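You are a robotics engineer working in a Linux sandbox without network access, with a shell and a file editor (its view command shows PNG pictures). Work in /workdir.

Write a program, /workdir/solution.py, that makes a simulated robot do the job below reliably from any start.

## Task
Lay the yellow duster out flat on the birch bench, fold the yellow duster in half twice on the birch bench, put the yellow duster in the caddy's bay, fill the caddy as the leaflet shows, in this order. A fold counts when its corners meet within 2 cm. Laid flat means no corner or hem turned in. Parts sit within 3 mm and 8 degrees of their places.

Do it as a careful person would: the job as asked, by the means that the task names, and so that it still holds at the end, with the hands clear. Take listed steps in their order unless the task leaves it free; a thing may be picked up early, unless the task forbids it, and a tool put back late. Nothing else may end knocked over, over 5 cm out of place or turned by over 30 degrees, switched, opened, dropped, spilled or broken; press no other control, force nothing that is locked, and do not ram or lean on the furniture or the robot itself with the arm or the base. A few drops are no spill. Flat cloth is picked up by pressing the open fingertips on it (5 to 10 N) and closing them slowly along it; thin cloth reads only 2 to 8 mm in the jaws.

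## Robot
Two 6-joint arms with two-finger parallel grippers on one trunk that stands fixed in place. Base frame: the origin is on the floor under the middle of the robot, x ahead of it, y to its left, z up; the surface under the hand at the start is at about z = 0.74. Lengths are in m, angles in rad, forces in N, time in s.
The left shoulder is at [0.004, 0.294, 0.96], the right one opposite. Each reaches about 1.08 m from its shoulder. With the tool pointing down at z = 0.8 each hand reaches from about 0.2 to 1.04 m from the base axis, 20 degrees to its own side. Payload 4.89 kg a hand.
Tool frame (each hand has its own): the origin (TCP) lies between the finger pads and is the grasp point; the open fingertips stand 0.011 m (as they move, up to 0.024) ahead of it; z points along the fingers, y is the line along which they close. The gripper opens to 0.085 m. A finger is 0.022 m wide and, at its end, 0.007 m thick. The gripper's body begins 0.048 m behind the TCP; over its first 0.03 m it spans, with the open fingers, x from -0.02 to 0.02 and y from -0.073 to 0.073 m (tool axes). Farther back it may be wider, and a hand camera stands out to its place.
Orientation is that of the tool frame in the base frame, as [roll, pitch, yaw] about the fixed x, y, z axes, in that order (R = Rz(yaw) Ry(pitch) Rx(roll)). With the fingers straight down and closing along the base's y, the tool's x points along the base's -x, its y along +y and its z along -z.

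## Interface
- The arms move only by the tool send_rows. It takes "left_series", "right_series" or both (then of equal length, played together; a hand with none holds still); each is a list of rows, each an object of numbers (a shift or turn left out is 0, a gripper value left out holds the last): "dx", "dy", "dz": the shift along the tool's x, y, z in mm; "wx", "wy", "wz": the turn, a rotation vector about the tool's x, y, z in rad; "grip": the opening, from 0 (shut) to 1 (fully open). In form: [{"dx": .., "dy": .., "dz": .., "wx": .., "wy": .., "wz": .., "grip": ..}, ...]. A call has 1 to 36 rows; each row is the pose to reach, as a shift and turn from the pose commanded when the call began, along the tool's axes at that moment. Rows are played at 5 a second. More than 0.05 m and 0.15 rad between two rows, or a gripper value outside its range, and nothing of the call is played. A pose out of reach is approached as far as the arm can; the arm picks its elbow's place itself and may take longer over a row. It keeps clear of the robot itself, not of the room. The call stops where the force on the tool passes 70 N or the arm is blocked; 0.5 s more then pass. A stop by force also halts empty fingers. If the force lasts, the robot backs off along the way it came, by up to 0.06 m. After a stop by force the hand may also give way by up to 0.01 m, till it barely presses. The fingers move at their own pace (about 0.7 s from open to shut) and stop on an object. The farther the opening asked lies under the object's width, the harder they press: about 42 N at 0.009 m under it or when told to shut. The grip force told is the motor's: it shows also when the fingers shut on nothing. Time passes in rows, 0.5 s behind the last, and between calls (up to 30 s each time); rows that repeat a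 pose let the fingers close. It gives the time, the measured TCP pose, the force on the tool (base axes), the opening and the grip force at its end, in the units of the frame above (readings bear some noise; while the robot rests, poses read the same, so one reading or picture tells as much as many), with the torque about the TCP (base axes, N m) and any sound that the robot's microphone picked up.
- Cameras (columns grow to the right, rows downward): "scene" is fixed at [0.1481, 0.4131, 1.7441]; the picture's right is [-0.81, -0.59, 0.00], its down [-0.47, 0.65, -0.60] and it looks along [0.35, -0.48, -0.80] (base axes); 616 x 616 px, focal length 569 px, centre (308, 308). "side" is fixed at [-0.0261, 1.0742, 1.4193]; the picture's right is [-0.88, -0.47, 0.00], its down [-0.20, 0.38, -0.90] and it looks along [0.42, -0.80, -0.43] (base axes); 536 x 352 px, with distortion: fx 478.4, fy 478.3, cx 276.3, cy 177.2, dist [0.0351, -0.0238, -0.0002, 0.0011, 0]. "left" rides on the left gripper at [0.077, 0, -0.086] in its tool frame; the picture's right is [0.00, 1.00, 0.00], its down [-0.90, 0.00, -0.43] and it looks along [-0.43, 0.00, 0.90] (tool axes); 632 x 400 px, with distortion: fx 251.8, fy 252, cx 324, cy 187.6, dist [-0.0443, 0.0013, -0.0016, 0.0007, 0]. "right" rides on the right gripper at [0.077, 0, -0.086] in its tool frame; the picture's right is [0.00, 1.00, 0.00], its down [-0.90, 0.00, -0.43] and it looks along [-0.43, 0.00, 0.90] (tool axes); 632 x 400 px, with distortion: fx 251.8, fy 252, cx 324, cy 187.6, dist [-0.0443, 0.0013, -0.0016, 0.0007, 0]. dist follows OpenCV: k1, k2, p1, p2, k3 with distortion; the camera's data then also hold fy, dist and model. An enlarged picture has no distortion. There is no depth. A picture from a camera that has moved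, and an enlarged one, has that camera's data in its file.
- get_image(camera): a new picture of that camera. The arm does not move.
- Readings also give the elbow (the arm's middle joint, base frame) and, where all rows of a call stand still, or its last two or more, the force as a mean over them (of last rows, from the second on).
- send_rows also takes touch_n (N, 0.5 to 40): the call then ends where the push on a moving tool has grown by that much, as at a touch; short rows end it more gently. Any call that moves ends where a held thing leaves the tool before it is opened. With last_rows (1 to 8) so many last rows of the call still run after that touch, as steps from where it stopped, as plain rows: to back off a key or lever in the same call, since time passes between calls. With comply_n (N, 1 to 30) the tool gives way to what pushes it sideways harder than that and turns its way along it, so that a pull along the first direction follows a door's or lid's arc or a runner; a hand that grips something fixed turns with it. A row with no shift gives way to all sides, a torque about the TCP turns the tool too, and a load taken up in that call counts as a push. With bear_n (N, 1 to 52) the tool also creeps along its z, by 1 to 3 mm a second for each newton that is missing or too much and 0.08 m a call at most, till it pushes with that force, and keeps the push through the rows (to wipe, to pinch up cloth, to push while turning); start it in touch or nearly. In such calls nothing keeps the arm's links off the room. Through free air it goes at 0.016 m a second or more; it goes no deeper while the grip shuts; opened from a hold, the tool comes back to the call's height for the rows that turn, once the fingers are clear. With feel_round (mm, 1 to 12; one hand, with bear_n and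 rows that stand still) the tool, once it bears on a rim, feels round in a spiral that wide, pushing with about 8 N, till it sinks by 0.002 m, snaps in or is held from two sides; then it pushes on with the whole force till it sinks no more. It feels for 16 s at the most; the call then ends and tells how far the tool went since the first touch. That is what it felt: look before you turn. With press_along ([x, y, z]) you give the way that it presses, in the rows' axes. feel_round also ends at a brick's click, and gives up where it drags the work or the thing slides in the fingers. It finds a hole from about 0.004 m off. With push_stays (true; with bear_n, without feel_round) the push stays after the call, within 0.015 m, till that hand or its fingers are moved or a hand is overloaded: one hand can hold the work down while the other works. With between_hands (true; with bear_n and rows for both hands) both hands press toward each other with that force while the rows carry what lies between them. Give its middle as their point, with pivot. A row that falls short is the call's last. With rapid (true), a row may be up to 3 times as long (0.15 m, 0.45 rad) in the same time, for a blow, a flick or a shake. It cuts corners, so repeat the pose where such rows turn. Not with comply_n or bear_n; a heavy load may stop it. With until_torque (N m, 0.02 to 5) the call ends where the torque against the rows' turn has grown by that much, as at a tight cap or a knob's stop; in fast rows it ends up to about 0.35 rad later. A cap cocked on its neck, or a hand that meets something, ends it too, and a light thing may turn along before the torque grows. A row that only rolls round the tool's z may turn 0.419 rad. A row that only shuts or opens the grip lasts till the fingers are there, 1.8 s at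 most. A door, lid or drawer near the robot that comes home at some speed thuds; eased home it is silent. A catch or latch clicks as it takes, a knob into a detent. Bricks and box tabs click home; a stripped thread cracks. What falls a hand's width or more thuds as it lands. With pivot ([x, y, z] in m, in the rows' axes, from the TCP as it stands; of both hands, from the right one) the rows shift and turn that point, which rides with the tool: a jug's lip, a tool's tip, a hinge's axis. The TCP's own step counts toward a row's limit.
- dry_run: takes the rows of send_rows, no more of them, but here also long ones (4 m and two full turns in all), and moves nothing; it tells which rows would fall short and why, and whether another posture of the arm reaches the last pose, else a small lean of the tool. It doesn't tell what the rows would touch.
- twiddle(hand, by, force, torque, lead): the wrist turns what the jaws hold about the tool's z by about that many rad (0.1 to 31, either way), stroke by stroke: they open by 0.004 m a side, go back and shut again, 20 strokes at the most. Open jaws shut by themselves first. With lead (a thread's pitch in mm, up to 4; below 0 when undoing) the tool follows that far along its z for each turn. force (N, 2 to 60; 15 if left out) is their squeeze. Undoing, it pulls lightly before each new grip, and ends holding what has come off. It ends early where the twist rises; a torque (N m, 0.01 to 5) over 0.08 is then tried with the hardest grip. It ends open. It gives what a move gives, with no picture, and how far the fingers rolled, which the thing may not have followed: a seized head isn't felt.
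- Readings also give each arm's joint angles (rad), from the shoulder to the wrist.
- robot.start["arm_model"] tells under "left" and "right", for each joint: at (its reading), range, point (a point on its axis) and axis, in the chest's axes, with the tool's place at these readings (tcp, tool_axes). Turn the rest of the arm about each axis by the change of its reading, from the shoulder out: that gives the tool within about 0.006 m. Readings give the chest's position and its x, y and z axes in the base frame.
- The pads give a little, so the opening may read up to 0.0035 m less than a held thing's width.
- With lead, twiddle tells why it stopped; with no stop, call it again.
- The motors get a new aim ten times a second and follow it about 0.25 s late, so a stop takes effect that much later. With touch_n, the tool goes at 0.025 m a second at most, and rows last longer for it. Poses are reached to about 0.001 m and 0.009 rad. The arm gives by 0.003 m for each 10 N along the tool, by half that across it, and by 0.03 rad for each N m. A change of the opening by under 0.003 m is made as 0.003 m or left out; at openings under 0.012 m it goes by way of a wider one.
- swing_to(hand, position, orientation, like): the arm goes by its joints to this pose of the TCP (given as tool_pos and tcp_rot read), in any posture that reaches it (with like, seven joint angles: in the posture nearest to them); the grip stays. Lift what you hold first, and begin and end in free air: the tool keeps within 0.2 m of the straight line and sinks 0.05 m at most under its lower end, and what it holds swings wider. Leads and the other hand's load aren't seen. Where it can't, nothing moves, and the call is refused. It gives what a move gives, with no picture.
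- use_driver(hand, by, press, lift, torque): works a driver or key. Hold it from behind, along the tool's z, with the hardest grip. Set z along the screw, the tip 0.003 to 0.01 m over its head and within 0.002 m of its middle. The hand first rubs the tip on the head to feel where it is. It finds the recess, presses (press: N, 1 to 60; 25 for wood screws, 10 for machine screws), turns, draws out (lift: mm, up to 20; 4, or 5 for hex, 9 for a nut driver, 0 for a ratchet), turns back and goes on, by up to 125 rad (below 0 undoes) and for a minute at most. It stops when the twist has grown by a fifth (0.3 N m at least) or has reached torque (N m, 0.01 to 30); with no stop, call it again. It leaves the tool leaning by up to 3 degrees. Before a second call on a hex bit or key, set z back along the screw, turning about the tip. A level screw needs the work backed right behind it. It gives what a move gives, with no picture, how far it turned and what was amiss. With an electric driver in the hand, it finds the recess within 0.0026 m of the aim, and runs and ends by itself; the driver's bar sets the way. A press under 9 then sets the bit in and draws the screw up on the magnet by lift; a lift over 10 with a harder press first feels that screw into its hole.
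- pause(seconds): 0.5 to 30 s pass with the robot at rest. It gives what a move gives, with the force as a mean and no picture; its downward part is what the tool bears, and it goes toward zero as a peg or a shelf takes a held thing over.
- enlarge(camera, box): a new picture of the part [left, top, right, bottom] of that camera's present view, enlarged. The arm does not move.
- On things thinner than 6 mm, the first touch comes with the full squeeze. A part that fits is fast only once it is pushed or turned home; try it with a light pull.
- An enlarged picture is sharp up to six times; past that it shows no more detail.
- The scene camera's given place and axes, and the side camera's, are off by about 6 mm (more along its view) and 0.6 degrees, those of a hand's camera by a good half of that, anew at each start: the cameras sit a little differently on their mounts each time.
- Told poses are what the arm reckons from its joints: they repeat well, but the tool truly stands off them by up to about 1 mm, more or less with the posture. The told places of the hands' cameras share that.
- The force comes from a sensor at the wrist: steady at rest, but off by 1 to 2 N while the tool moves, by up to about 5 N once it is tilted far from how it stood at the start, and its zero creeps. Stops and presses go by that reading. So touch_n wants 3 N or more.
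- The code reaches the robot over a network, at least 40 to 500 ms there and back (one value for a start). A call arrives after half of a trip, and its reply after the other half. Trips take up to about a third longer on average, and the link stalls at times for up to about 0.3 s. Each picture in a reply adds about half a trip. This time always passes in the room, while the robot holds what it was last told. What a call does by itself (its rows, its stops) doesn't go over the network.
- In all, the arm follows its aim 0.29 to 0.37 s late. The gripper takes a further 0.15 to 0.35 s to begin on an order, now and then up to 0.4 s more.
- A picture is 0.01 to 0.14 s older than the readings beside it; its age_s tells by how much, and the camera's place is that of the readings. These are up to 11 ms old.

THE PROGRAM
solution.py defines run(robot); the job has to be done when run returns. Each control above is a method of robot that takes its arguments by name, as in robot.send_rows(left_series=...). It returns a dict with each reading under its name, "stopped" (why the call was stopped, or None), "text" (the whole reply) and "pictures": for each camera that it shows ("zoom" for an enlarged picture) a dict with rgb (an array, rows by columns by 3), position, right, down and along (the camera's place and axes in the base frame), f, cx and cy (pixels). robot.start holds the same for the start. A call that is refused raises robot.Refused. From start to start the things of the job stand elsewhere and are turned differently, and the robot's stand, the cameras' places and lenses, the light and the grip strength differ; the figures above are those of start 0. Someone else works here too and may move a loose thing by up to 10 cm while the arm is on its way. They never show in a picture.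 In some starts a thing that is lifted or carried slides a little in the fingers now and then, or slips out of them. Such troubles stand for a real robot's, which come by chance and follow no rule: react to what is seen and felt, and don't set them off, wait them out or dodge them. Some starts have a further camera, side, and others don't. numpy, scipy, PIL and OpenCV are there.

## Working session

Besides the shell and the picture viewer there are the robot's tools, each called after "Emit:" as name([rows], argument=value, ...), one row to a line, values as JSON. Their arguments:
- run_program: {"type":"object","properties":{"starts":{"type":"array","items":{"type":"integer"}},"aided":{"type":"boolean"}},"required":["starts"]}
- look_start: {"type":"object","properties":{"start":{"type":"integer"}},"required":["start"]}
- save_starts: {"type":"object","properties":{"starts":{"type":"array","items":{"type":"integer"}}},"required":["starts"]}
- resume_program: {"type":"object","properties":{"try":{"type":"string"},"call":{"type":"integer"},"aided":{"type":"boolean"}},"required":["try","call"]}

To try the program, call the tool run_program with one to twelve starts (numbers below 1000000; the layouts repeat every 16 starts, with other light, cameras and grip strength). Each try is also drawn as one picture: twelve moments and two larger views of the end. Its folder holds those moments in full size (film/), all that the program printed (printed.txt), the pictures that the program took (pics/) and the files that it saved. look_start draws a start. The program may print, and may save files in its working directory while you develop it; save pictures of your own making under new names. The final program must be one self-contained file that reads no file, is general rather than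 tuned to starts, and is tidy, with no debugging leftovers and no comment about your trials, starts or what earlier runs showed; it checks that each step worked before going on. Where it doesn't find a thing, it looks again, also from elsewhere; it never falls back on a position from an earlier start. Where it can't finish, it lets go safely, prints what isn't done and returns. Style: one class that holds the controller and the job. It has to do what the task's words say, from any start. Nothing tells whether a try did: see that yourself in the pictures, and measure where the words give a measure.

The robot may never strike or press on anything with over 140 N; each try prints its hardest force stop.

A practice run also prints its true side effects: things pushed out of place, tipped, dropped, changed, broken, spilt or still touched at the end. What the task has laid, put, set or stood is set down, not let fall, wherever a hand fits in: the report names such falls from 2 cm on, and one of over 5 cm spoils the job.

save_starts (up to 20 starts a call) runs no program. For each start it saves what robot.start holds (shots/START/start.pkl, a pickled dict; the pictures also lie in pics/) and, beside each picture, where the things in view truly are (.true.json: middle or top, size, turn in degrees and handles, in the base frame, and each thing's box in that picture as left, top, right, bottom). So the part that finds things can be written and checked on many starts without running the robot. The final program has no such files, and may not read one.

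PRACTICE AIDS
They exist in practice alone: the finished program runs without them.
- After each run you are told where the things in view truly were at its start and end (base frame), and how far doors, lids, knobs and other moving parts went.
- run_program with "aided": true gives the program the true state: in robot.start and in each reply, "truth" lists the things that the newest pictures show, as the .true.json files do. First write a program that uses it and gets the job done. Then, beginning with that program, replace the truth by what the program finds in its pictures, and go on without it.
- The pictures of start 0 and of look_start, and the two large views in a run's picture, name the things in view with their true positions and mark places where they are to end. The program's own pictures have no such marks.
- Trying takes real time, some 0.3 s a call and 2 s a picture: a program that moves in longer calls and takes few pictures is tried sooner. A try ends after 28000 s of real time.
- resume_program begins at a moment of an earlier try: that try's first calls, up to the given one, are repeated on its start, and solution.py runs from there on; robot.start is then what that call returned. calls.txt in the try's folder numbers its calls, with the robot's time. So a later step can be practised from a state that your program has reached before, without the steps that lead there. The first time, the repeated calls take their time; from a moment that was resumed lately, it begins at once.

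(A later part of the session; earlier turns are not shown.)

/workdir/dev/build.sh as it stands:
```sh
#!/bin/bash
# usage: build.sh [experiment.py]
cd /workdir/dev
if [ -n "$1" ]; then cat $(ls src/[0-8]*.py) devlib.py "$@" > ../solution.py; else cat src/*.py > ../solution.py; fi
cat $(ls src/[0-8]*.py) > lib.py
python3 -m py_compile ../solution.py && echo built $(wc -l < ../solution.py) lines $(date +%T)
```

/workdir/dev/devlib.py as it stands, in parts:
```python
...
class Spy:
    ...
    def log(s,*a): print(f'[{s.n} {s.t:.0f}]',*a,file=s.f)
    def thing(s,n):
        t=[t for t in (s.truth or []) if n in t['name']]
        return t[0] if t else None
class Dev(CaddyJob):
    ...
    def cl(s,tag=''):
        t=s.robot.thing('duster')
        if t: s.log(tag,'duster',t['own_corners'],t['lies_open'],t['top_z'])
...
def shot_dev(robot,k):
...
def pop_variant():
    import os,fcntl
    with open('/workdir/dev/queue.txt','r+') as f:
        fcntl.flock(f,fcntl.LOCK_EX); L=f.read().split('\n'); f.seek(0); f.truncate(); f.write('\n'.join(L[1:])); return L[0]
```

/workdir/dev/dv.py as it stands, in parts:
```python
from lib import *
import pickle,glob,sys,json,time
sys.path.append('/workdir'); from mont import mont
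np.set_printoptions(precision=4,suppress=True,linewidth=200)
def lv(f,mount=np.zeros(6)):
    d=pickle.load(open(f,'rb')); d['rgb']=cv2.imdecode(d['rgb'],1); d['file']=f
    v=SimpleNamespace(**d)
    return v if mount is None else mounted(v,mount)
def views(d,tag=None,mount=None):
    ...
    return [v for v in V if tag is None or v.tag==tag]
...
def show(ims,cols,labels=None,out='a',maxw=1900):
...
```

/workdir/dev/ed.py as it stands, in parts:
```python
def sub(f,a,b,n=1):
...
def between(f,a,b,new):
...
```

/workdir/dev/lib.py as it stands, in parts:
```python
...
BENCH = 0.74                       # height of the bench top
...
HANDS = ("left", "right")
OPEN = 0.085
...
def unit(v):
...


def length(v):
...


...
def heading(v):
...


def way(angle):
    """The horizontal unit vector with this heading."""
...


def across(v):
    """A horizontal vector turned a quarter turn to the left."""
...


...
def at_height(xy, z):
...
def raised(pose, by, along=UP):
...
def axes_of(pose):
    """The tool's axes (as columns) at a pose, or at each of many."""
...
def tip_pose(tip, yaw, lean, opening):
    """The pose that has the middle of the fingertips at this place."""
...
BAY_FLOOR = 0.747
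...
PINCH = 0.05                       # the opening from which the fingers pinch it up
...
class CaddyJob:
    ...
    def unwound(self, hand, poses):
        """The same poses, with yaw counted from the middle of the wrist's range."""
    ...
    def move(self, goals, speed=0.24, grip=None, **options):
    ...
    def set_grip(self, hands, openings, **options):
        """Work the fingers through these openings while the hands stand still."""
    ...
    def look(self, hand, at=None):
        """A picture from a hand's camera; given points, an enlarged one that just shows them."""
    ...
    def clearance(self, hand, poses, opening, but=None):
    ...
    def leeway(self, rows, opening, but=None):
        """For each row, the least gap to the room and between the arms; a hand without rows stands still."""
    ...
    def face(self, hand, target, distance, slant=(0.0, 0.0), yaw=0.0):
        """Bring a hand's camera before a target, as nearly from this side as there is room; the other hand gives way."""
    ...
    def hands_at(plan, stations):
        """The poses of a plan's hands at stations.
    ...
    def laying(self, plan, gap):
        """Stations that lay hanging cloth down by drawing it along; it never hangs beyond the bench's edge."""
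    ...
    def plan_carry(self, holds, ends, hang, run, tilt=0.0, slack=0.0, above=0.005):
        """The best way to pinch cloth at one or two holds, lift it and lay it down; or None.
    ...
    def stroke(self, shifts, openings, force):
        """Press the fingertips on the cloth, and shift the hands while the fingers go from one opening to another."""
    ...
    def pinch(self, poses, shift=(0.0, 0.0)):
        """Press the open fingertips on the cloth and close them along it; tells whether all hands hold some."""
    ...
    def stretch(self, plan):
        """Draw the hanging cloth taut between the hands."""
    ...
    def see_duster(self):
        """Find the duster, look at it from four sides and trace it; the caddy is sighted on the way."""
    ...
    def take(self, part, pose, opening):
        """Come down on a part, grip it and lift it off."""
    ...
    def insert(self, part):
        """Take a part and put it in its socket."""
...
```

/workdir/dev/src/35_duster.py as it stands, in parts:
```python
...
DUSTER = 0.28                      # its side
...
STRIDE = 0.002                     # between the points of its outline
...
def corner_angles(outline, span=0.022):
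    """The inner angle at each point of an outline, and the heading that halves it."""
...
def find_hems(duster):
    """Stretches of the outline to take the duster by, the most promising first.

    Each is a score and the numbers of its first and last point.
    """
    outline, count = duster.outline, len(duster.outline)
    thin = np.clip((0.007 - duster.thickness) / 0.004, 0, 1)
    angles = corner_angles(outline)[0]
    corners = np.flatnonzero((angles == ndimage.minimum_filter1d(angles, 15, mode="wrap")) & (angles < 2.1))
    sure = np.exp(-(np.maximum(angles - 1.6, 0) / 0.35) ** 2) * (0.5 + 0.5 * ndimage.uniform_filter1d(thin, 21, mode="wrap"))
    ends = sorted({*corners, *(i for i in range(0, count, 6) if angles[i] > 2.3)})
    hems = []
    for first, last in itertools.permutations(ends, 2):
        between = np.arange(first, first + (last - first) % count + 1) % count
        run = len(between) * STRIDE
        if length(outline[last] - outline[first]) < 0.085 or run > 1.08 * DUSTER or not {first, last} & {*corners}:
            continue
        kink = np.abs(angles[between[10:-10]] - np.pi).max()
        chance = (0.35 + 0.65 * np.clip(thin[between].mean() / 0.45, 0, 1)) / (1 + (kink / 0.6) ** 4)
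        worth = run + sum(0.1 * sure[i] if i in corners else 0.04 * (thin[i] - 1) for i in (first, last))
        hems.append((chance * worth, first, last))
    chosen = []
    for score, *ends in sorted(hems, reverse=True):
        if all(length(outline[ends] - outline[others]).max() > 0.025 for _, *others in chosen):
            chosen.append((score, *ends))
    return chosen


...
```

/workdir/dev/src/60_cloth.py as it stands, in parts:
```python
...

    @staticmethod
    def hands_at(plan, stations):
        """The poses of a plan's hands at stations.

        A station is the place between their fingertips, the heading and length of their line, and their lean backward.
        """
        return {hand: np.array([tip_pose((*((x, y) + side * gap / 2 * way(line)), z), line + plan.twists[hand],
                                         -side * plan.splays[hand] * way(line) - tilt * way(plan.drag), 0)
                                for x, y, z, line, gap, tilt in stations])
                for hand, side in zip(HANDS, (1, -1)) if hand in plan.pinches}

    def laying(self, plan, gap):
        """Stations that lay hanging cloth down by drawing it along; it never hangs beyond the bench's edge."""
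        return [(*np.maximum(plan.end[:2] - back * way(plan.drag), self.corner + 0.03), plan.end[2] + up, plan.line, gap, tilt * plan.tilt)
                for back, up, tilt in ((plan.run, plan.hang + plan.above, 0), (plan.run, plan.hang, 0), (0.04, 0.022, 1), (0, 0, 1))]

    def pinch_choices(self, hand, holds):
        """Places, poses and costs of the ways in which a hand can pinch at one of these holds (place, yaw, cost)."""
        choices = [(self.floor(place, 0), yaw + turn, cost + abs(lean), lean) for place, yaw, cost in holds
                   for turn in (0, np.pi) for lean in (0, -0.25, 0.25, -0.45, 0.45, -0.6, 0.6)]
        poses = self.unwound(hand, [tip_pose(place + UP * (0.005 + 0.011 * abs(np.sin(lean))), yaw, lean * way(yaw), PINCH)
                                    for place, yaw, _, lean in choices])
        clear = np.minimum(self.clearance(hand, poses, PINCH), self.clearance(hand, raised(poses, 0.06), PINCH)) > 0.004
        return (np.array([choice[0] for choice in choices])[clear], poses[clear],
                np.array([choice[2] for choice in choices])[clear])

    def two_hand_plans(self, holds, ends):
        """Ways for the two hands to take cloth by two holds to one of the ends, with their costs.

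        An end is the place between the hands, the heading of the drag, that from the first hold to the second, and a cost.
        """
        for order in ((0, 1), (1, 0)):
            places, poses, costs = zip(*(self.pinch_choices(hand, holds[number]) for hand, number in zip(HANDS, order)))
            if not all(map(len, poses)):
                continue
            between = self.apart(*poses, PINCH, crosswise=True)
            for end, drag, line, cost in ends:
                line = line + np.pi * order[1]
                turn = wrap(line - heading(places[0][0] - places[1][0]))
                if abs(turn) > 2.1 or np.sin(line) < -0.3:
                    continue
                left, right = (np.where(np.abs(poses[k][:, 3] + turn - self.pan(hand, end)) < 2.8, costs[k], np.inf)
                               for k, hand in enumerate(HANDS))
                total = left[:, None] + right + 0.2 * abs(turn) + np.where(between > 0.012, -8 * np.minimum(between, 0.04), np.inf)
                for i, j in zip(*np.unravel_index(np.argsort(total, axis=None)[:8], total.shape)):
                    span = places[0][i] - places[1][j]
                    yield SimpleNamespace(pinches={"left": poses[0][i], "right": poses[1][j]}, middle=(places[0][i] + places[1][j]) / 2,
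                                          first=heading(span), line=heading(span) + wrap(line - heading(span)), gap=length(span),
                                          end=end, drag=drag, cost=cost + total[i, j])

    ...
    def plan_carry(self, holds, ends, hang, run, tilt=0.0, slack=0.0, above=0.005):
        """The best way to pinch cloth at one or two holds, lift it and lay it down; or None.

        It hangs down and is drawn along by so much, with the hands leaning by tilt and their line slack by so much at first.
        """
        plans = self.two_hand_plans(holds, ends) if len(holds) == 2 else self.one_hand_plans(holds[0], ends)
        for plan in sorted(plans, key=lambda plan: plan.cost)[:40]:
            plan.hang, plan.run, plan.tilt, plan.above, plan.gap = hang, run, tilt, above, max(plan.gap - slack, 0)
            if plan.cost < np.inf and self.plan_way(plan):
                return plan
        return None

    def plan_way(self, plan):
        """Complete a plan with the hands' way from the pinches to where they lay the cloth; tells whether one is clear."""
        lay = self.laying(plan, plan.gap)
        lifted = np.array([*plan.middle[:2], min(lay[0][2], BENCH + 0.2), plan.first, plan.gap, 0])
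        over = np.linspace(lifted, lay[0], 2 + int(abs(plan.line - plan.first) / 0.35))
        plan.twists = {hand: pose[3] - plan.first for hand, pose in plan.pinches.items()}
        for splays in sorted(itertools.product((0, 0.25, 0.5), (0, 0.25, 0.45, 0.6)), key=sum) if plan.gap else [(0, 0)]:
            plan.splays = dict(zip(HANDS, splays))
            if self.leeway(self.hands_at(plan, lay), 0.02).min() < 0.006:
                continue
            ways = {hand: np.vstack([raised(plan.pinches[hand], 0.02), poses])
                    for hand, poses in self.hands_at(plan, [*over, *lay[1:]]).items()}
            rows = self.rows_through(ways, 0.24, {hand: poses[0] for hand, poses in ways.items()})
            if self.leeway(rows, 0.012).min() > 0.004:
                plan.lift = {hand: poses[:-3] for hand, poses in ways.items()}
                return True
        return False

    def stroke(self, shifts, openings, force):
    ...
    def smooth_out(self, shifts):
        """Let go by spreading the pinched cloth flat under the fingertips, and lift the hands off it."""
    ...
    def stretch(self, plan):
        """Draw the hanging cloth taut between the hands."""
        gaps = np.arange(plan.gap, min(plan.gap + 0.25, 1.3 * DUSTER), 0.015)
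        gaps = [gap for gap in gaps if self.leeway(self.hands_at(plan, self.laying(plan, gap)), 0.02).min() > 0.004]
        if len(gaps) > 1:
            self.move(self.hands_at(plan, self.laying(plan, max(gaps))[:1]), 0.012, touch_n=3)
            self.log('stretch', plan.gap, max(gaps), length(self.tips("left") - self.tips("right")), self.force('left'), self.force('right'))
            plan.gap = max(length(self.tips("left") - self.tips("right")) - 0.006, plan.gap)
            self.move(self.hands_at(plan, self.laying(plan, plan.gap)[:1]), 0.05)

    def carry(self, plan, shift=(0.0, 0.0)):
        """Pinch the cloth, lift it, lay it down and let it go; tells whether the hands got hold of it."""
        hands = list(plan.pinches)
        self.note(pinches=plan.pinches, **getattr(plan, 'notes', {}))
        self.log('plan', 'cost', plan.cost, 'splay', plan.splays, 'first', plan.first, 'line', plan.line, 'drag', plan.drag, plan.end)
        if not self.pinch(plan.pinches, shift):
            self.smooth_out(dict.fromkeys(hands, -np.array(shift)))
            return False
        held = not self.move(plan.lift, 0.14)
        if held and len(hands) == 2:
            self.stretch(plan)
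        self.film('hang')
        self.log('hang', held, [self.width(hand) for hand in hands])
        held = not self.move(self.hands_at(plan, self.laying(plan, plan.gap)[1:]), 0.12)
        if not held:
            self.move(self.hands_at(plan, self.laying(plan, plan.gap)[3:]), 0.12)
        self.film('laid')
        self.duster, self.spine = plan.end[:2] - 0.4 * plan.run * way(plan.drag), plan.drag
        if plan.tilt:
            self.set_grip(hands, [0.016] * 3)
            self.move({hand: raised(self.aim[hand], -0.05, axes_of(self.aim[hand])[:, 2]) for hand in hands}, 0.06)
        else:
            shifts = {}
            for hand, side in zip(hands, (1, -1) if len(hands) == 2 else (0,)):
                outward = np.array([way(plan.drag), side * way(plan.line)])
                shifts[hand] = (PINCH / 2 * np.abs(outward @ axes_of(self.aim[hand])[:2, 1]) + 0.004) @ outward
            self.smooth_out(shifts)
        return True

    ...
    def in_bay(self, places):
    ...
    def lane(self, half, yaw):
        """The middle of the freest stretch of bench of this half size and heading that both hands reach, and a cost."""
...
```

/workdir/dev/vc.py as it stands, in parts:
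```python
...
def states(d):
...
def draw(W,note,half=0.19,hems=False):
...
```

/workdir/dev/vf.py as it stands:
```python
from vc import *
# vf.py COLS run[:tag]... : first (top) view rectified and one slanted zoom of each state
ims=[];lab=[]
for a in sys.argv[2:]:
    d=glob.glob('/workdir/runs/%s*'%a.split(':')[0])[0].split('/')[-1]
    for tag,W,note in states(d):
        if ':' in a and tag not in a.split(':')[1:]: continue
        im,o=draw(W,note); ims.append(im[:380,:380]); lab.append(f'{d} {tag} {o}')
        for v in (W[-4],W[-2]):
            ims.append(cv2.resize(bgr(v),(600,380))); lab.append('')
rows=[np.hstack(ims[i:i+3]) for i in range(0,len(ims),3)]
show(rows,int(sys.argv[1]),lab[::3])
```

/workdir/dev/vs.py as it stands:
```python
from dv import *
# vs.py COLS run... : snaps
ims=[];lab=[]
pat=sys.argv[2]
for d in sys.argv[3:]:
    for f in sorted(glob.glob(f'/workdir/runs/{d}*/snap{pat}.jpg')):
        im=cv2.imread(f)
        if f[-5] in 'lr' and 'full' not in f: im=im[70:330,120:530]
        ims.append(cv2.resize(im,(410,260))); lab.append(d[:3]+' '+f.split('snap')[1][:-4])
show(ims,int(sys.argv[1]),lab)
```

```bash
cd /workdir; cut -c1-200 runs/02[01]*/log.txt; cd dev; python3 vf.py 1 020 021; cp ../v/a.png ../v/b.png;  python3 vs.py 4 '*_[lr]' 020 021
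```

```text
[0 0] VARIANT cdeep 0.012 0.052 1.571 0.05 0
[4 267]  duster [[0.339, 0.18, 0.747], [0.611, 0.177, 0.744], [0.612, 0.45, 0.741], [0.342, 0.455, 0.741]] 0.98 0.751
[7 280] pinched [0.0019, 0.0019]
[10 285] lift None
[11 287] stretch 0.15409167499405568 0.21409167499405574 0.16980534461220229 [-0.4 -2.8  0.1] [-0.3  2.3  0. ]
[37 328] it1 duster [[0.372, 0.174, 0.748], [0.639, 0.182, 0.743], [0.64, 0.455, 0.744], [0.368, 0.448, 0.741]] 0.99 0.75
[0 0] VARIANT a 0.016 0.016 -0.785 0.04 0
[4 267]  duster [[0.339, 0.18, 0.747], [0.611, 0.177, 0.744], [0.612, 0.45, 0.741], [0.342, 0.455, 0.741]] 0.98 0.751
[4 267] ERR Traceback (most recent call last):
  File "solution.py", line 1745, in run
    j.pinch(plan.pinches); snap(j,'pinch',side=False); j.log('lift',j.move(plan.lift,.14)); j.stretch(plan); snap(j,'hang')
            ^^^^^^^^^^^^
AttributeError: 'NoneType' object has no attribute 'pinches'
```

View /workdir/v/a.png

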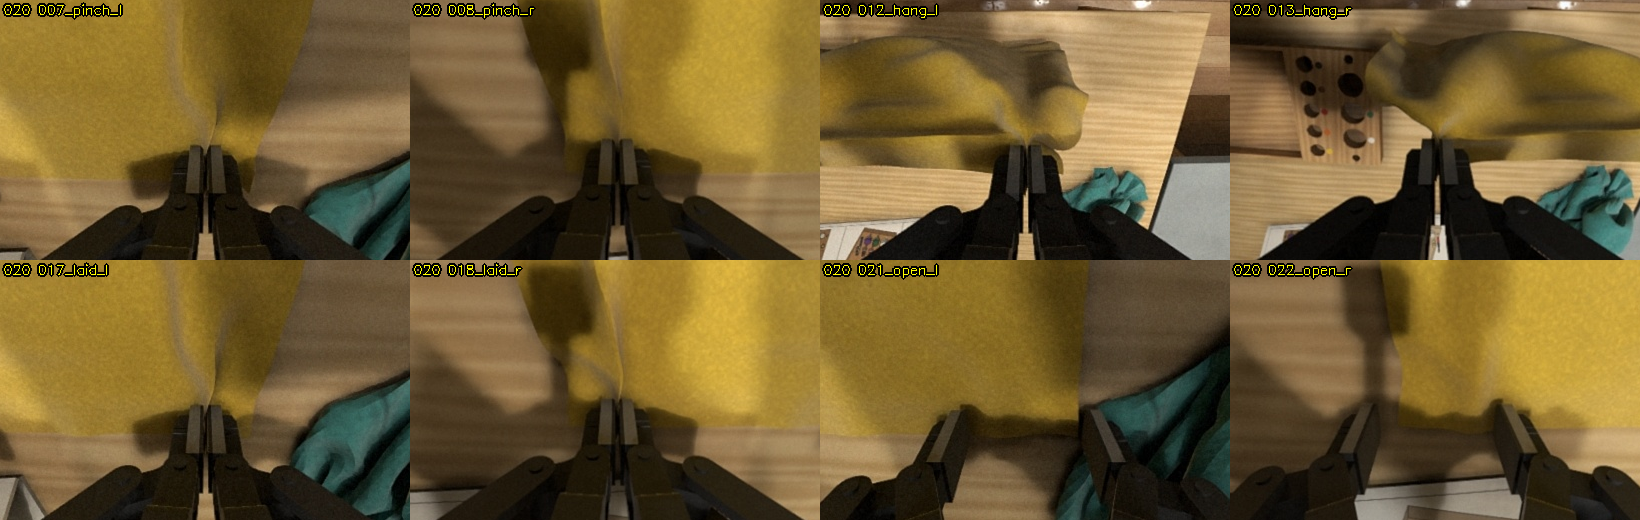

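View /workdir/v/b.png

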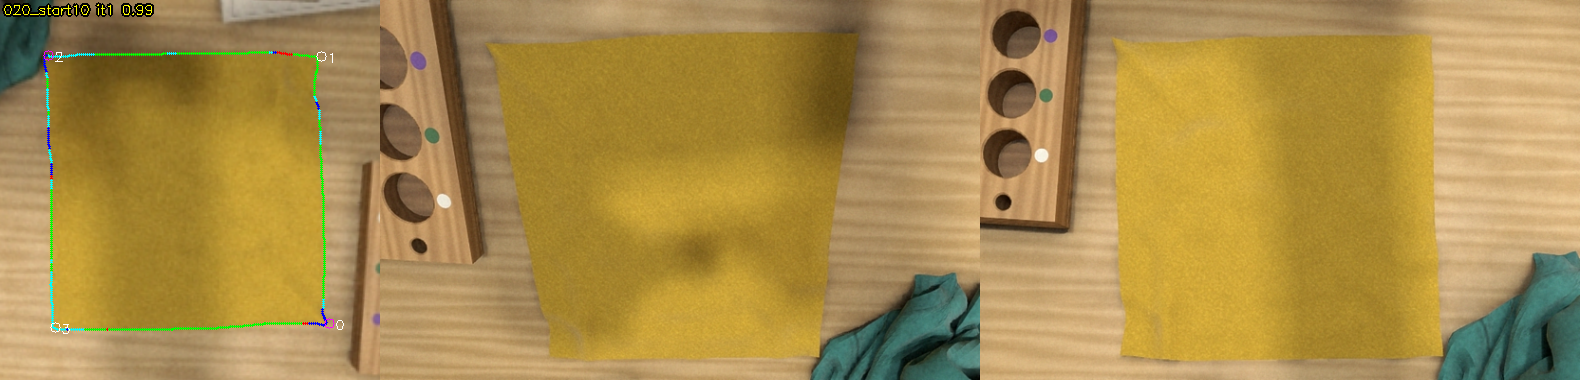

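```bash
cd /workdir/dev; cat e10.py; cat > v1.py <<'E'
from vc import *
ims=[];lab=[]
for d in sorted(glob.glob('/workdir/runs/016*')):
    d=d.split('/')[-1]
    for tag,W,note in states(d)[:2]:
        im,o=draw(W,note,0.17); ims.append(im[:340,:340]); lab.append(f'{d} {tag} {o}')
show(ims,4,lab)
E
python3 v1.py
```

```text
def run(robot):
    j=Dev(robot); j.filming=True
    variant='ABC'[int(abs(robot.start['left_tool_pos'][0])*1e4)%3]
    try:
        j.tag='survey'; j.survey(); j.find_parts(); j.log('room',j.corner,j.caddy,list(j.blocks),variant)
        done=0; fails=0
        for it in range(13):
            j.tag='it%d'%it
            d=j.see_duster(); T=j.shape_log(d,'%s stage %d'%(j.tag,done))
            ok=[True,T.open>=0.95,T.half<0.04 and T.open>0.44,T.quarter<0.05 and T.open>0.2,T.bay]
            done=next(n for n in (done+1,done,0) if ok[n])
            if done==4 or it==12: break
            deeper=0.006*(fails%3)
            got=j.stow(d,deeper,variant) if done==3 else j.fold(d,deeper,done-1) if done else j.spread(d,deeper)
            fails=0 if got else fails+1
    except Exception as e:
        import traceback; j.log('ERR',traceback.format_exc())
```

View /workdir/v/a.png

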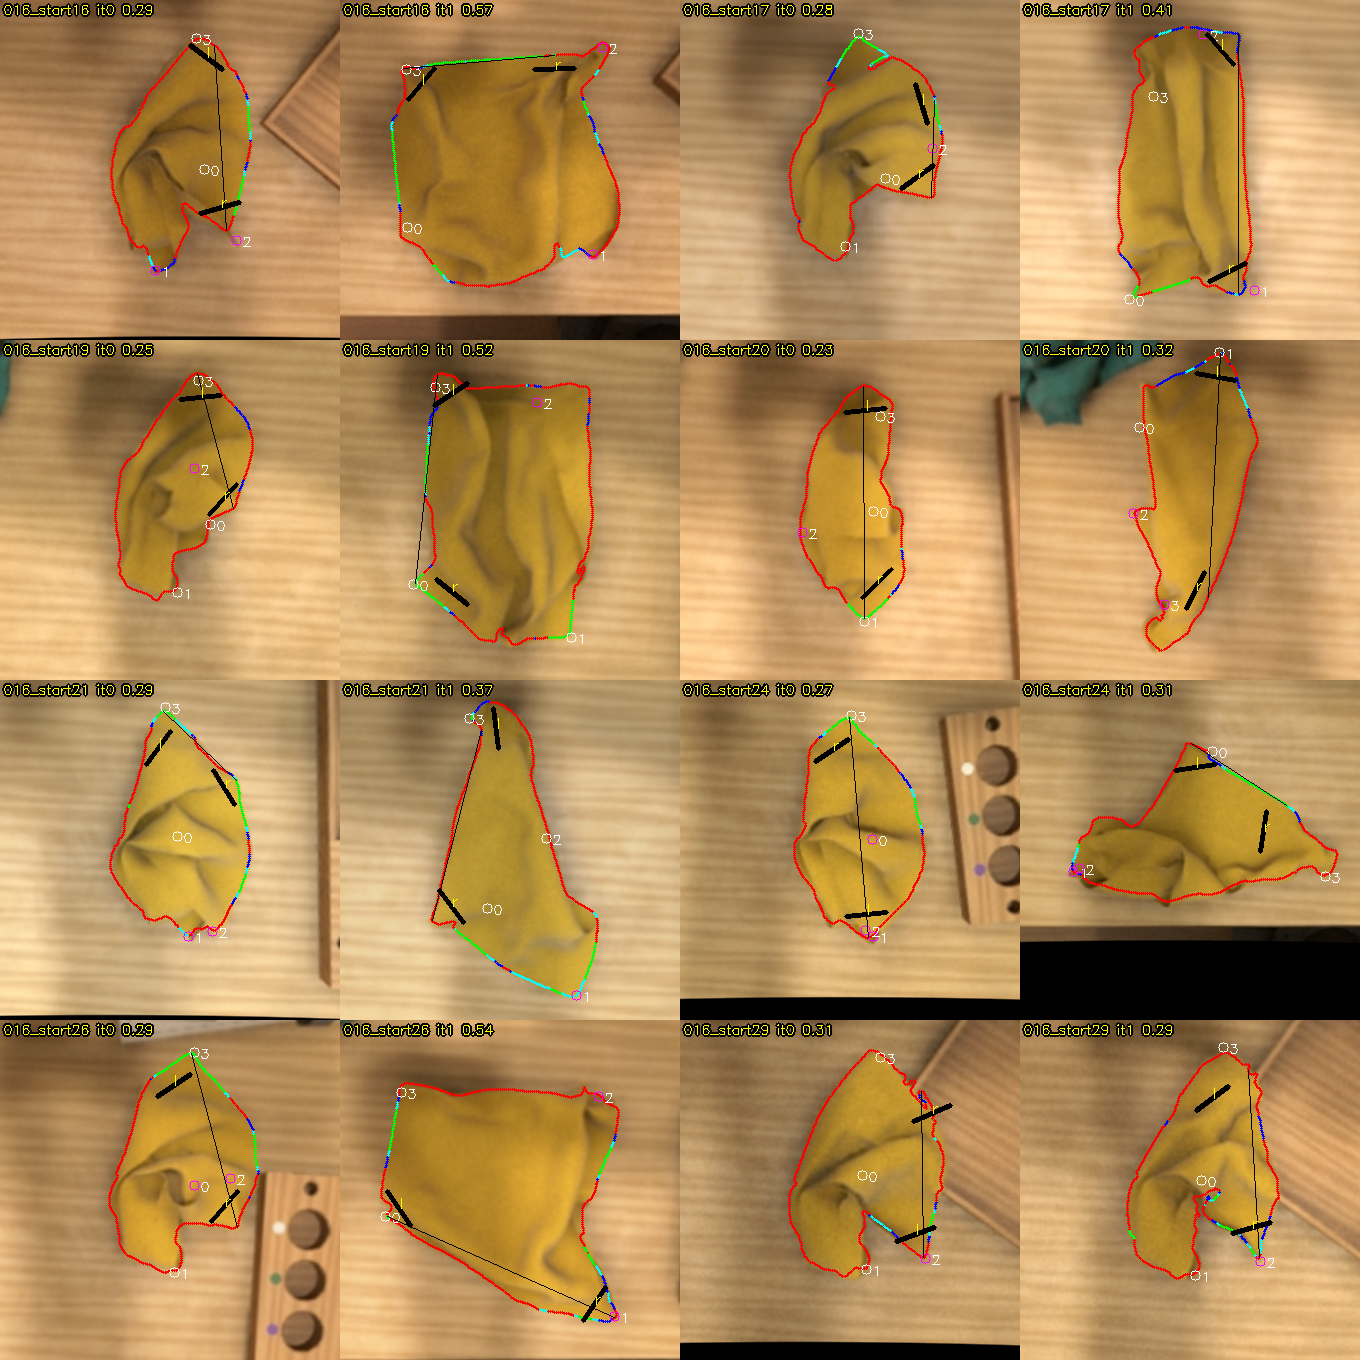

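```bash
cd /workdir/dev; cat > e12.py <<'E'
def snap(j,tag,hands=HANDS):
    for h in hands:
        cv2.imwrite('snap%03d_%s_%s.jpg'%(j.robot.n,tag,h[0]),j.robot.get_image(camera=h)['pictures'][h]['rgb'][...,::-1])
def run(robot):
    j=shot_dev(robot,10); v=pop_variant(); j.log('VARIANT',v)
    global PINCH
    def C(): return np.array(j.robot.thing('duster')['own_corners'])
    def see(tag): j.tag=tag; d=j.see_duster(); j.cl(tag); return d
    try:
        j.set_grip(['left'],[OPEN]); j.face('left',at_height(j.duster,BENCH),.46); j.look('left'); j.cl()
        for n,lay in enumerate(v.split(';')):
            far,w,*P=map(float,lay.split()); PINCH=w; c=C()[:,:2]; drag=0 if far else np.pi
            holds=[]
            for (k,o,s),(a,b,turn) in zip(((2,1,3),(1,2,0)) if far else ((3,0,2),(0,3,1)),(P[:3],P[3:])):
                hem,side=unit(c[o]-c[k]),unit(c[s]-c[k]); holds.append([(c[k]+a*side+b*hem,heading(side*np.cos(turn)+hem*np.sin(turn)),0)])
            mid=np.array([.485,.3]); L=0.275-.015; end=at_height(mid+(L-0.1375)*way(drag),BENCH+.006)
            plan=j.plan_carry(holds,[(end,drag,.5*np.pi,0),(end,drag,1.5*np.pi,0)],L+.012,L+.03,slack=.015); hands=HANDS
            j.pinch(plan.pinches); j.log('lift',j.move(plan.lift,.14)); j.stretch(plan)
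            j.move(j.hands_at(plan,j.laying(plan,plan.gap)[1:]),.12); snap(j,'laid')
            shifts={}
            for hand,side in zip(HANDS,(1,-1)):
                outward=np.array([way(plan.drag),side*way(plan.line)]); shifts[hand]=(PINCH/2*np.abs(outward@axes_of(j.aim[hand])[:2,1])+0.004)@outward
            if P[2]: j.set_grip(HANDS,[.03]*3)
            else: j.stroke(shifts,(0,w+.008),5)
            snap(j,'open'); j.move({h:raised(j.aim[h],.07) for h in HANDS},.1)
            see('it%d'%n)
    except Exception as e:
        import traceback; j.log('ERR',traceback.format_exc())
E
cat > queue.txt <<'E'
1 .04 .012 .030 0 .012 .040 0;0 .03 .012 .022 0 .012 .032 0;1 .04 .016 .016 .785 .016 .016 .785;1 .05 .012 .052 0 .012 .052 0
E
./build.sh e12.py
```

```text
built 1753 lines 18:05:30
```

Emit:
resume_program(try="010_start10", call=130, aided=true)

```text
start 10: the program ran to its end; ended at 398 s after 54 calls; force stops 0; side effects: none; picture: runs/022_start10/film.png
truly, at the start (base frame, m): yellow duster middle [0.517, 0.228, 0.756], its own corners [[0.521, 0.203, 0.744], [0.434, 0.223, 0.741], [0.528, 0.167, 0.766], [0.654, 0.203, 0.741]], 29% lying open; birch bench top [0.685, 0.02, 0.74], turned 90.0 degrees; caddy's bay top [0.417, -0.087, 0.747], turned 176.0 degrees; finishing caddy middle [0.421, -0.02, 0.754], turned 176.0 degrees; pine stain bottle middle [0.391, -0.357, 0.783], turned -82.0 degrees; cherry stain bottle middle [0.453, -0.412, 0.783], turned 93.0 degrees; mahogany stain bottle middle [0.458, -0.261, 0.783], turned -150.0 degrees; walnut stain bottle middle [0.558, -0.407, 0.783], turned 169.0 degrees; ebony stain bottle middle [0.488, -0.342, 0.783], turned -11.0 degrees; clear wax jar middle [0.376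, -0.414, 0.772], turned 133.0 degrees; dark wax jar middle [0.593, -0.254, 0.772], turned -109.0 degrees; gilt cream jar middle [0.348, -0.249, 0.772], turned -50.0 degrees; stubby wax brush middle [0.583, -0.304, 0.81], turned -93.0 degrees; stubby wax brush middle [0.58, -0.368, 0.81], turned -93.0 degrees; stain board middle [0.477, -0.331, 0.756], turned -93.0 degrees; caddy leaflet middle [0.786, 0.079, 0.873], turned -83.0 degrees
truly, at the end (base frame, m): yellow duster middle [0.516, 0.189, 0.751], its own corners [[0.336, 0.147, 0.744], [0.565, 0.132, 0.741], [0.581, 0.27, 0.742], [0.563, 0.136, 0.741]], 35% lying open; birch bench top [0.685, 0.02, 0.74], turned 90.0 degrees; caddy's bay top [0.42, -0.097, 0.747], turned 178.0 degrees; finishing caddy middle [0.423, -0.03, 0.754], turned 178.0 degrees; pine stain bottle middle [0.391, -0.357, 0.783], turned -82.0 degrees; cherry stain bottle middle [0.453, -0.412, 0.783], turned 93.0 degrees; mahogany stain bottle middle [0.458, -0.261, 0.783], turned -150.0 degrees; walnut stain bottle middle [0.558, -0.407, 0.783], turned 169.0 degrees; ebony stain bottle middle [0.488, -0.342, 0.783], turned -11.0 degrees; clear wax jar middle [0.376, -0.414, 0.772], turned 133.0 degrees; dark wax jar middle [0.593, -0.254, 0.772], turned -109.0 degrees; gilt cream jar middle [0.348, -0.249, 0.772], turned -50.0 degrees; stubby wax brush middle [0.583, -0.304, 0.81], turned -93.0 degrees; stubby wax brush middle [0.58, -0.368, 0.81], turned -93.0 degrees; stain board middle [0.477, -0.331, 0.756], turned -93.0 degrees; caddy leaflet middle [0.792, 0.079, 0.873], turned -84.0 degrees
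```

```bash
cd /workdir; cut -c1-200 runs/022*/log.txt; cd dev; python3 vf.py 1 022; cp ../v/a.png ../v/b.png;  python3 vs.py 4 '*_[lr]' 022
```

```text
[0 0] VARIANT 1 .04 .012 .030 0 .012 .040 0;0 .03 .012 .022 0 .012 .032 0;1 .04 .016 .016 .785 .016 .016 .785;1 .05 .012 .052 0 .012 .052 0
[4 267]  duster [[0.339, 0.18, 0.747], [0.611, 0.177, 0.744], [0.612, 0.45, 0.741], [0.342, 0.455, 0.741]] 0.98 0.751
[7 280] pinched [0.0019, 0.0019]
[8 285] lift None
[9 286] stretch 0.18809167499356244 0.2630916749935625 0.18645198314352524 [-0.3 -3.4  0.1] [-0.5  3.3  0. ]
[29 323] it0 duster [[0.359, 0.156, 0.748], [0.604, 0.167, 0.742], [0.626, 0.433, 0.743], [0.354, 0.431, 0.741]] 0.96 0.756
[32 357] pinched [0.0, 0.0016]
[33 362] lift None
[34 364] stretch 0.2055953111550443 0.22059531115504433 0.2205953111550443 [-0.3 -0.9  0.4] [-0.3  1.  -0.1]
[54 397] it1 duster [[0.336, 0.147, 0.744], [0.565, 0.132, 0.741], [0.581, 0.27, 0.742], [0.563, 0.136, 0.741]] 0.35 0.781
[54 397] ERR Traceback (most recent call last):
  File "solution.py", line 1743, in run
    j.pinch(plan.pinches); j.log('lift',j.move(plan.lift,.14)); j.stretch(plan)
            ^^^^^^^^^^^^
AttributeError: 'NoneType' object has no attribute 'pinches'
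```

View /workdir/v/a.png

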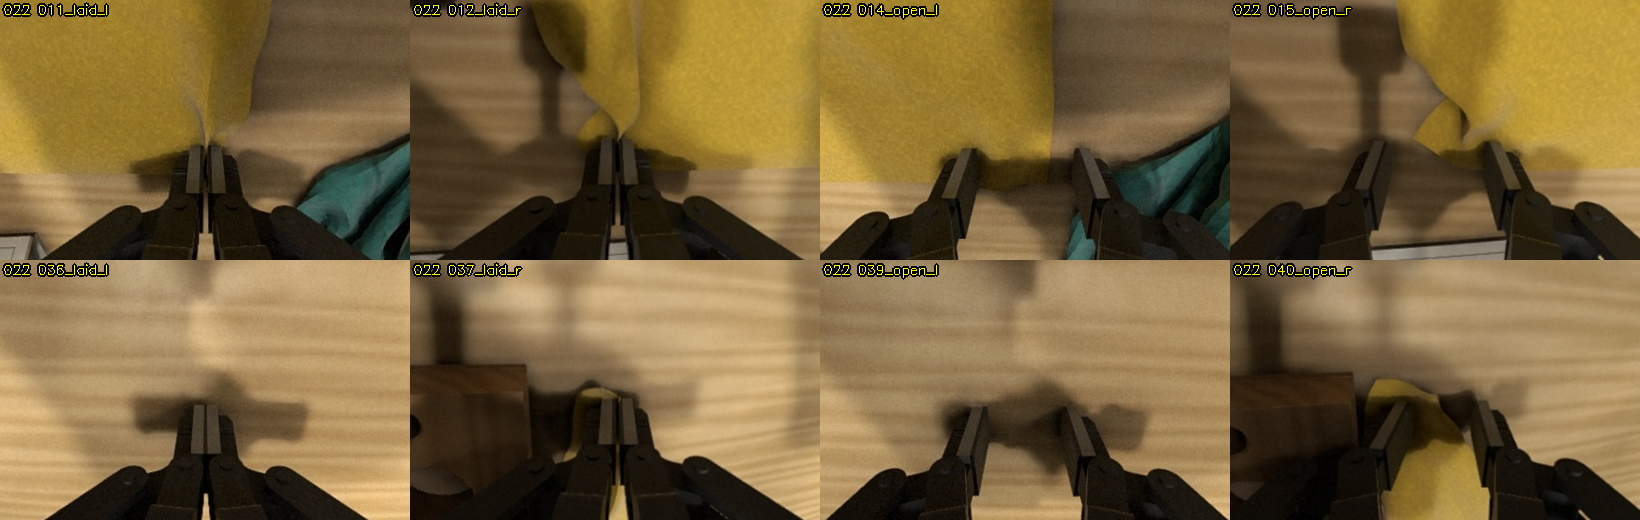

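View /workdir/v/b.png

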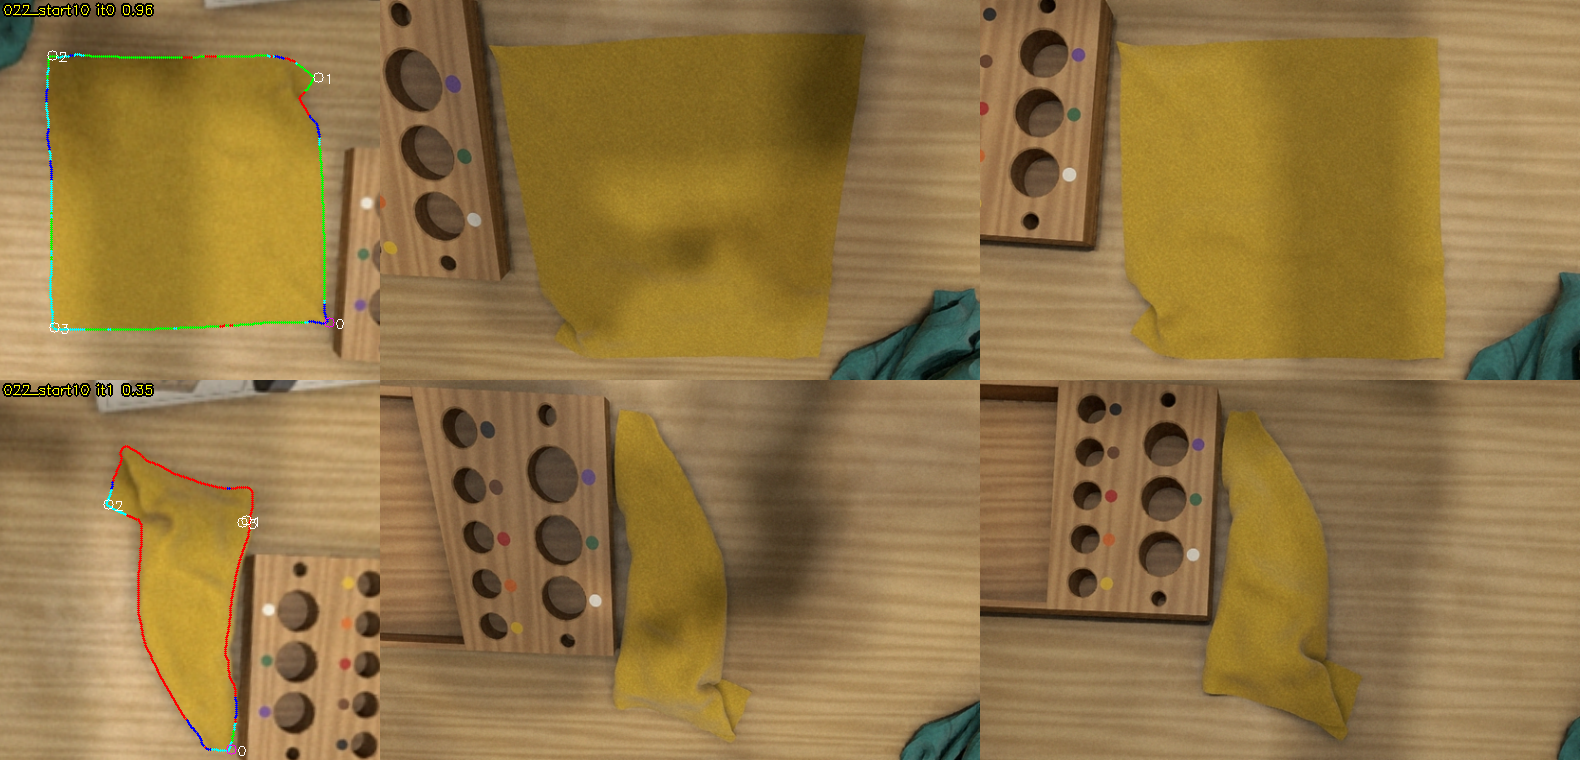

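```bash
cd /workdir/dev; grep -n "def floor" -A8 src/70_fill.py; cat t12.py; cat ed.py
```

```text
4:    def floor(self, places, reach=0.008):
5-        """These places, each at the height of what a part would rest on there."""
6-        tops = [(self.caddy, self.caddy[2], np.add(CADDY_HALF, reach), CADDY_TOP),
7-                (on_caddy(self.caddy, BAY_MIDDLE), self.caddy[2], np.subtract(BAY_HALF, 0.012), BAY_FLOOR + 0.008)]
8-        if self.board is not None:
9-            tops.insert(0, (self.board, self.board[2], np.add(BOARD_HALF, reach), BOARD_TOP))
10-        heights = BENCH
11-        for middle, yaw, half, top in tops:
12-            heights = np.where(np.all(np.abs(turned(places[..., :2] - middle[:2], -yaw)) < half, -1), top, heights)
from dv import *
exec(open('devlib.py').read())
class R:
    Refused=Exception
    def __init__(s,k):
        s.start=pickle.load(open(f'/workdir/shots/{k%16}/start.pkl','rb')); T={}
        for f in glob.glob(f'/workdir/shots/{k%16}/pics/*.true.json'):
            J=json.load(open(f)); J=J if isinstance(J,list) else [v for v in J.values() if isinstance(v,list)][0]
            for t in J: T[t['name']]=t
        s.start['truth']=list(T.values())
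def fake(mid,yaw,a,b):
    c=mid+turned(np.array([(-a,-b),(a,-b),(a,b),(-a,b)])/2,yaw)
    o=np.vstack([np.linspace(p,q,int(length(q-p)/STRIDE),endpoint=False) for p,q in zip(c,np.roll(c,-1,0))])
    return SimpleNamespace(outline=o,thickness=np.full(len(o),.002))
if __name__=='__main__':
  for k in map(int,sys.argv[1:]):
    j=Dev(R(k)); j.log=lambda *a:0
    try: j.true_room()
    except Exception as e: print(k,'no truth',e); continue
    j.aim={h:j.parked(h) for h in HANDS}; out=[]; got=[]
    def carry(p,*a): got.append(p); j.spine=p.drag; out.append('c%.1f l%d d%d s%s'%(p.cost,np.degrees(p.line),np.degrees(wrap(p.drag)),list(p.splays.values())))
    j.carry=carry
    mid,cost,yaw=min([(*j.lane(0.14,y),y) for y in np.arange(-.45,.46,.15)],key=lambda l:l[1]+.5*abs(l[2]))
    def T(f,*a):
        t=time.time()
        try: f(*a)
        except RuntimeError as e: out.append('FAIL')
        out[-1]+=' t%.0f'%(time.time()-t)
    T(j.spread,fake(mid,yaw,.28,.28),0); T(j.fold,fake(mid,yaw,.28,.28),0,0); p=got[-1]
    T(j.fold,fake(p.end[:2]-.058*way(p.drag),p.drag,.14,.28),0,1); p=got[-1]
    for v in 'ABC':
        j.spine=p.drag; T(j.stow,fake(p.end[:2]-.058*way(p.drag),p.drag,.14,.14),0,v)
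    print(k,'lane',(mid-j.corner).round(2),'gap %.3f %.2f'%(0.05-(cost-2*length(mid-j.shoulder["right"][:2]))/40,yaw),'|',' | '.join(out))
def sub(f,a,b,n=1):
    p='/workdir/dev/'+(f if f.startswith(('dev','e')) else 'src/'+f); s=open(p).read(); assert a in s,(f,a); assert n==0 or s.count(a)==n,(f,a,s.count(a)); open(p,'w').write(s.replace(a,b))
def between(f,a,b,new):
    p='/workdir/dev/'+(f if f.startswith(('dev','e')) else 'src/'+f); s=open(p).read(); i=s.index(a); j=s.index(b,i+1) if b else len(s); open(p,'w').write(s[:i]+new+s[j:])
```

```bash
cd /workdir/dev; cat > /tmp/p.py <<'E'
import sys; sys.path.insert(0,'/workdir/dev')
from ed import *
between('60_cloth.py','    def pinch_choices','    def two_hand_plans','''    def pinch_choices(self, hand, holds):
        """Places, poses and costs of the ways in which a hand can pinch at one of these holds (place, yaw, cost)."""
        choices = [(at_height(place, BAY_FLOOR if self.in_bay(place) else BENCH), yaw + turn, cost + abs(lean), lean)
                   for place, yaw, cost in holds for turn in (0, np.pi) for lean in (0, -0.25, 0.25, -0.45, 0.45, -0.6, 0.6)]
        poses = self.unwound(hand, [tip_pose(place + at_height(0.006 * np.sign(lean) * way(yaw), 0.005 + 0.011 * abs(np.sin(lean))),
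                                             yaw, lean * way(yaw), PINCH) for place, yaw, _, lean in choices])
        clear = np.minimum(self.clearance(hand, poses, PINCH), self.clearance(hand, raised(poses, 0.06), PINCH)) > 0.004
        return (np.array([choice[0] for choice in choices])[clear], poses[clear],
                np.array([choice[2] for choice in choices])[clear])

''')
sub('60_cloth.py',"plan.hang, plan.run, plan.tilt, plan.above, plan.gap = hang, run, tilt, above, max(plan.gap - slack, 0)",
 "plan.hang, plan.run, plan.tilt, plan.above = hang, run, tilt, above\n            plan.gap = max(plan.gap - slack, min(plan.gap, 0.09))")
sub('60_cloth.py','''            if self.leeway(self.hands_at(plan, lay), 0.02).min() < 0.006:
                continue
''','''            if not self.room_to_lay(plan, plan.gap):
                continue
''')
sub('60_cloth.py','''    def plan_way(self''','''    @staticmethod
    def spreading(plan):
        """How the hands shift while their fingers open on the cloth: the inner ones stay where they are."""
        sides = (1, -1) if len(plan.pinches) == 2 else (0,)
        return {hand: side * PINCH / 2 * way(plan.line) for hand, side in zip(plan.pinches, sides)}

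    def room_to_lay(self, plan, gap):
        """Whether the hands have room to lay the cloth with this gap between them, and to let it go."""
        ways = self.hands_at(plan, self.laying(plan, gap))
        opened = {hand: raised(ways[hand][-1], 1, at_height(shift, -0.005)) for hand, shift in self.spreading(plan).items()}
        return self.leeway(ways, 0.02).min() > 0.006 and (plan.tilt or self.leeway(opened, PINCH).min() > 0.004)

    def plan_way(self''')
sub('60_cloth.py','''        gaps = np.arange(plan.gap, min(plan.gap + 0.25, 1.3 * DUSTER), 0.015)
        gaps = [gap for gap in gaps if self.leeway(self.hands_at(plan, self.laying(plan, gap)), 0.02).min() > 0.004]
''','''        gaps = [gap for gap in np.arange(plan.gap, min(plan.gap + 0.25, 1.3 * DUSTER), 0.01) if self.room_to_lay(plan, gap)]
''')
between('60_cloth.py','''            shifts = {}
            for hand, side in zip(hands''','''        return True

    # ------------------------------------------------------------ the duster''','''            self.smooth_out(self.spreading(plan))
''')
between('60_cloth.py','''    @staticmethod
    def holds_at''','''    @staticmethod
    def fold_holds''','''    @staticmethod
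    def holds_at(duster, point, sense, deeper):
        """Ways to pinch the cloth along its outline, just after a point of that (sense 1) or just before it (-1)."""
        holds = []
        for skip, cost in ((0.01, 0), (0.03, 0.8), (0.05, 1.1)):
            first, last = np.take(duster.outline, sorted(point + sense * round(run / STRIDE) for run in (skip, skip + PINCH)), 0, mode="wrap")
            inward = across(unit(last - first))
            holds += [((first + last) / 2 + (0.012 + deeper + 0.02 * abs(turn)) * inward, heading(inward) + turn, cost + 2 * abs(turn))
                      for turn in (0, -0.4, 0.4)]
        return holds

    def lay_ends(self, run):
        """Places to which the hands may draw a duster that hangs down so far, with the drag's heading and a cost."""
        lanes = [(*self.lane(np.array([run, DUSTER + 0.02]) / 2, yaw), yaw) for yaw in np.arange(-0.45, 0.46, 0.15)]
        middle, _, yaw = min(lanes, key=lambda lane: lane[1] + 0.5 * abs(lane[2]))
        ends = []
        for drag, short in itertools.product((yaw, yaw + np.pi), (0, 0.03, 0.06)):
            end = middle + (run / 2 - 0.015 - short) * way(drag)
            overhang = self.corner[0] + 0.02 - (end - run * way(drag))[0]
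            ends.append((at_height(end, BENCH + 0.006), drag, 15 * short + 20 * max(overhang, 0)))
        return ends

    def spread(self, duster, deeper):
        """Take the duster by the ends of its best hem, else by one point, and lay it down anew."""
        for score, first, last in find_hems(duster)[:10]:
            hang = np.hypot(DUSTER - 0.015, max(DUSTER - length(duster.outline[last] - duster.outline[first]), 0))
            plan = self.plan_carry([self.holds_at(duster, first, 1, deeper), self.holds_at(duster, last, -1, deeper)],
                                   [(end, drag, drag + np.pi / 2, cost) for end, drag, cost in self.lay_ends(hang + 0.02)],
                                   hang, hang + 0.02, slack=0.03)
            self.log('hem', round(score, 3), duster.outline[[first, last]].tolist(), plan and plan.cost)
            if plan:
                plan.notes = dict(hem=[(duster.outline[first],), (duster.outline[last],)])
                return self.carry(plan)
        angles, inward = corner_angles(duster.outline)
        ends = self.lay_ends(0.35)
        for point in np.argsort(angles + 30 * duster.thickness)[::4]:
            plan = self.plan_carry([self.holds_at(duster, point, 1, deeper) + self.holds_at(duster, point, -1, deeper)],
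                                   [(end, drag, drag + np.pi - inward[point], cost) for end, drag, cost in ends], 0.35, 0.35)
            if plan:
                return self.carry(plan)
        raise RuntimeError("the duster lies where no hand can take it")

''')
sub('35_duster.py',"< 0.085 or run","< 0.14 or run")
E
python3 /tmp/p.py; ./build.sh e10.py; time python3 t12.py 0 4 8 10 13 5
```

```text
built 1754 lines 18:14:56
0 lane [0.15 0.99] gap 0.015 -0.00 | c0.0 l89 d-180 s[0.25, 0.25] t1 | c2.1 l89 d-180 s[0.5, 0.25] t2 | c2.8 l90 d0 s[0.5, 0.25] t0 | c0.1 l-39 d-39 s[0, 0] t0 | c0.3 l-39 d-39 s[0, 0] t0 | c0.1 l50 d-39 s[0, 0.25] t0
4 lane [0.17 0.94] gap 0.029 -0.00 | c-0.3 l90 d-180 s[0, 0.45] t1 | c2.0 l90 d0 s[0, 0.25] t1 | c2.6 l70 d-20 s[0.25, 0] t1 | c0.1 l25 d5 s[0, 0] t0 | c0.2 l25 d5 s[0, 0] t0 | c0.0 l95 d5 s[0, 0.25] t0
8 lane [0.17 0.96] gap 0.024 -0.00 | c-0.3 l89 d-180 s[0, 0] t1 | c1.9 l89 d0 s[0, 0] t2 | c1.8 l110 d20 s[0, 0.25] t0 | c0.1 l-13 d6 s[0, 0] t0 | c0.2 l-13 d6 s[0, 0] t0 | c-0.0 l96 d6 s[0, 0.25] t0
10 lane [0.18 0.95] gap 0.025 -0.00 | c-0.1 l90 d-180 s[0.5, 0] t1 | c1.9 l90 d0 s[0, 0] t1 | c2.1 l90 d0 s[0.25, 0] t0 | c0.0 l-3 d-3 s[0, 0] t0 | c0.2 l-3 d-3 s[0, 0] t0 | c-0.0 l86 d-3 s[0, 0.25] t0
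13 lane [0.15 1.01] gap 0.008 -0.00 | c-0.3 l90 d-180 s[0, 0.25] t1 | c2.1 l90 d-180 s[0.5, 0.25] t2 | c2.8 l90 d0 s[0.5, 0.25] t1 | c0.1 l-35 d-35 s[0, 0] t0 | c0.3 l-35 d-35 s[0, 0] t0 | c0.1 l54 d-35 s[0, 0.25] t0
5 lane [0.21 0.9 ] gap 0.048 -0.00 | c-0.3 l90 d0 s[0, 0.25] t4 | c2.0 l90 d0 s[0, 0.25] t1 | c2.6 l90 d0 s[0, 0.6] t1 | c0.0 l0 d0 s[0, 0] t0 | c0.2 l0 d0 s[0, 0] t0 | c-0.1 l90 d0 s[0, 0.25] t0
real	0m23.324s
user	0m22.246s
sys	0m1.215s
```

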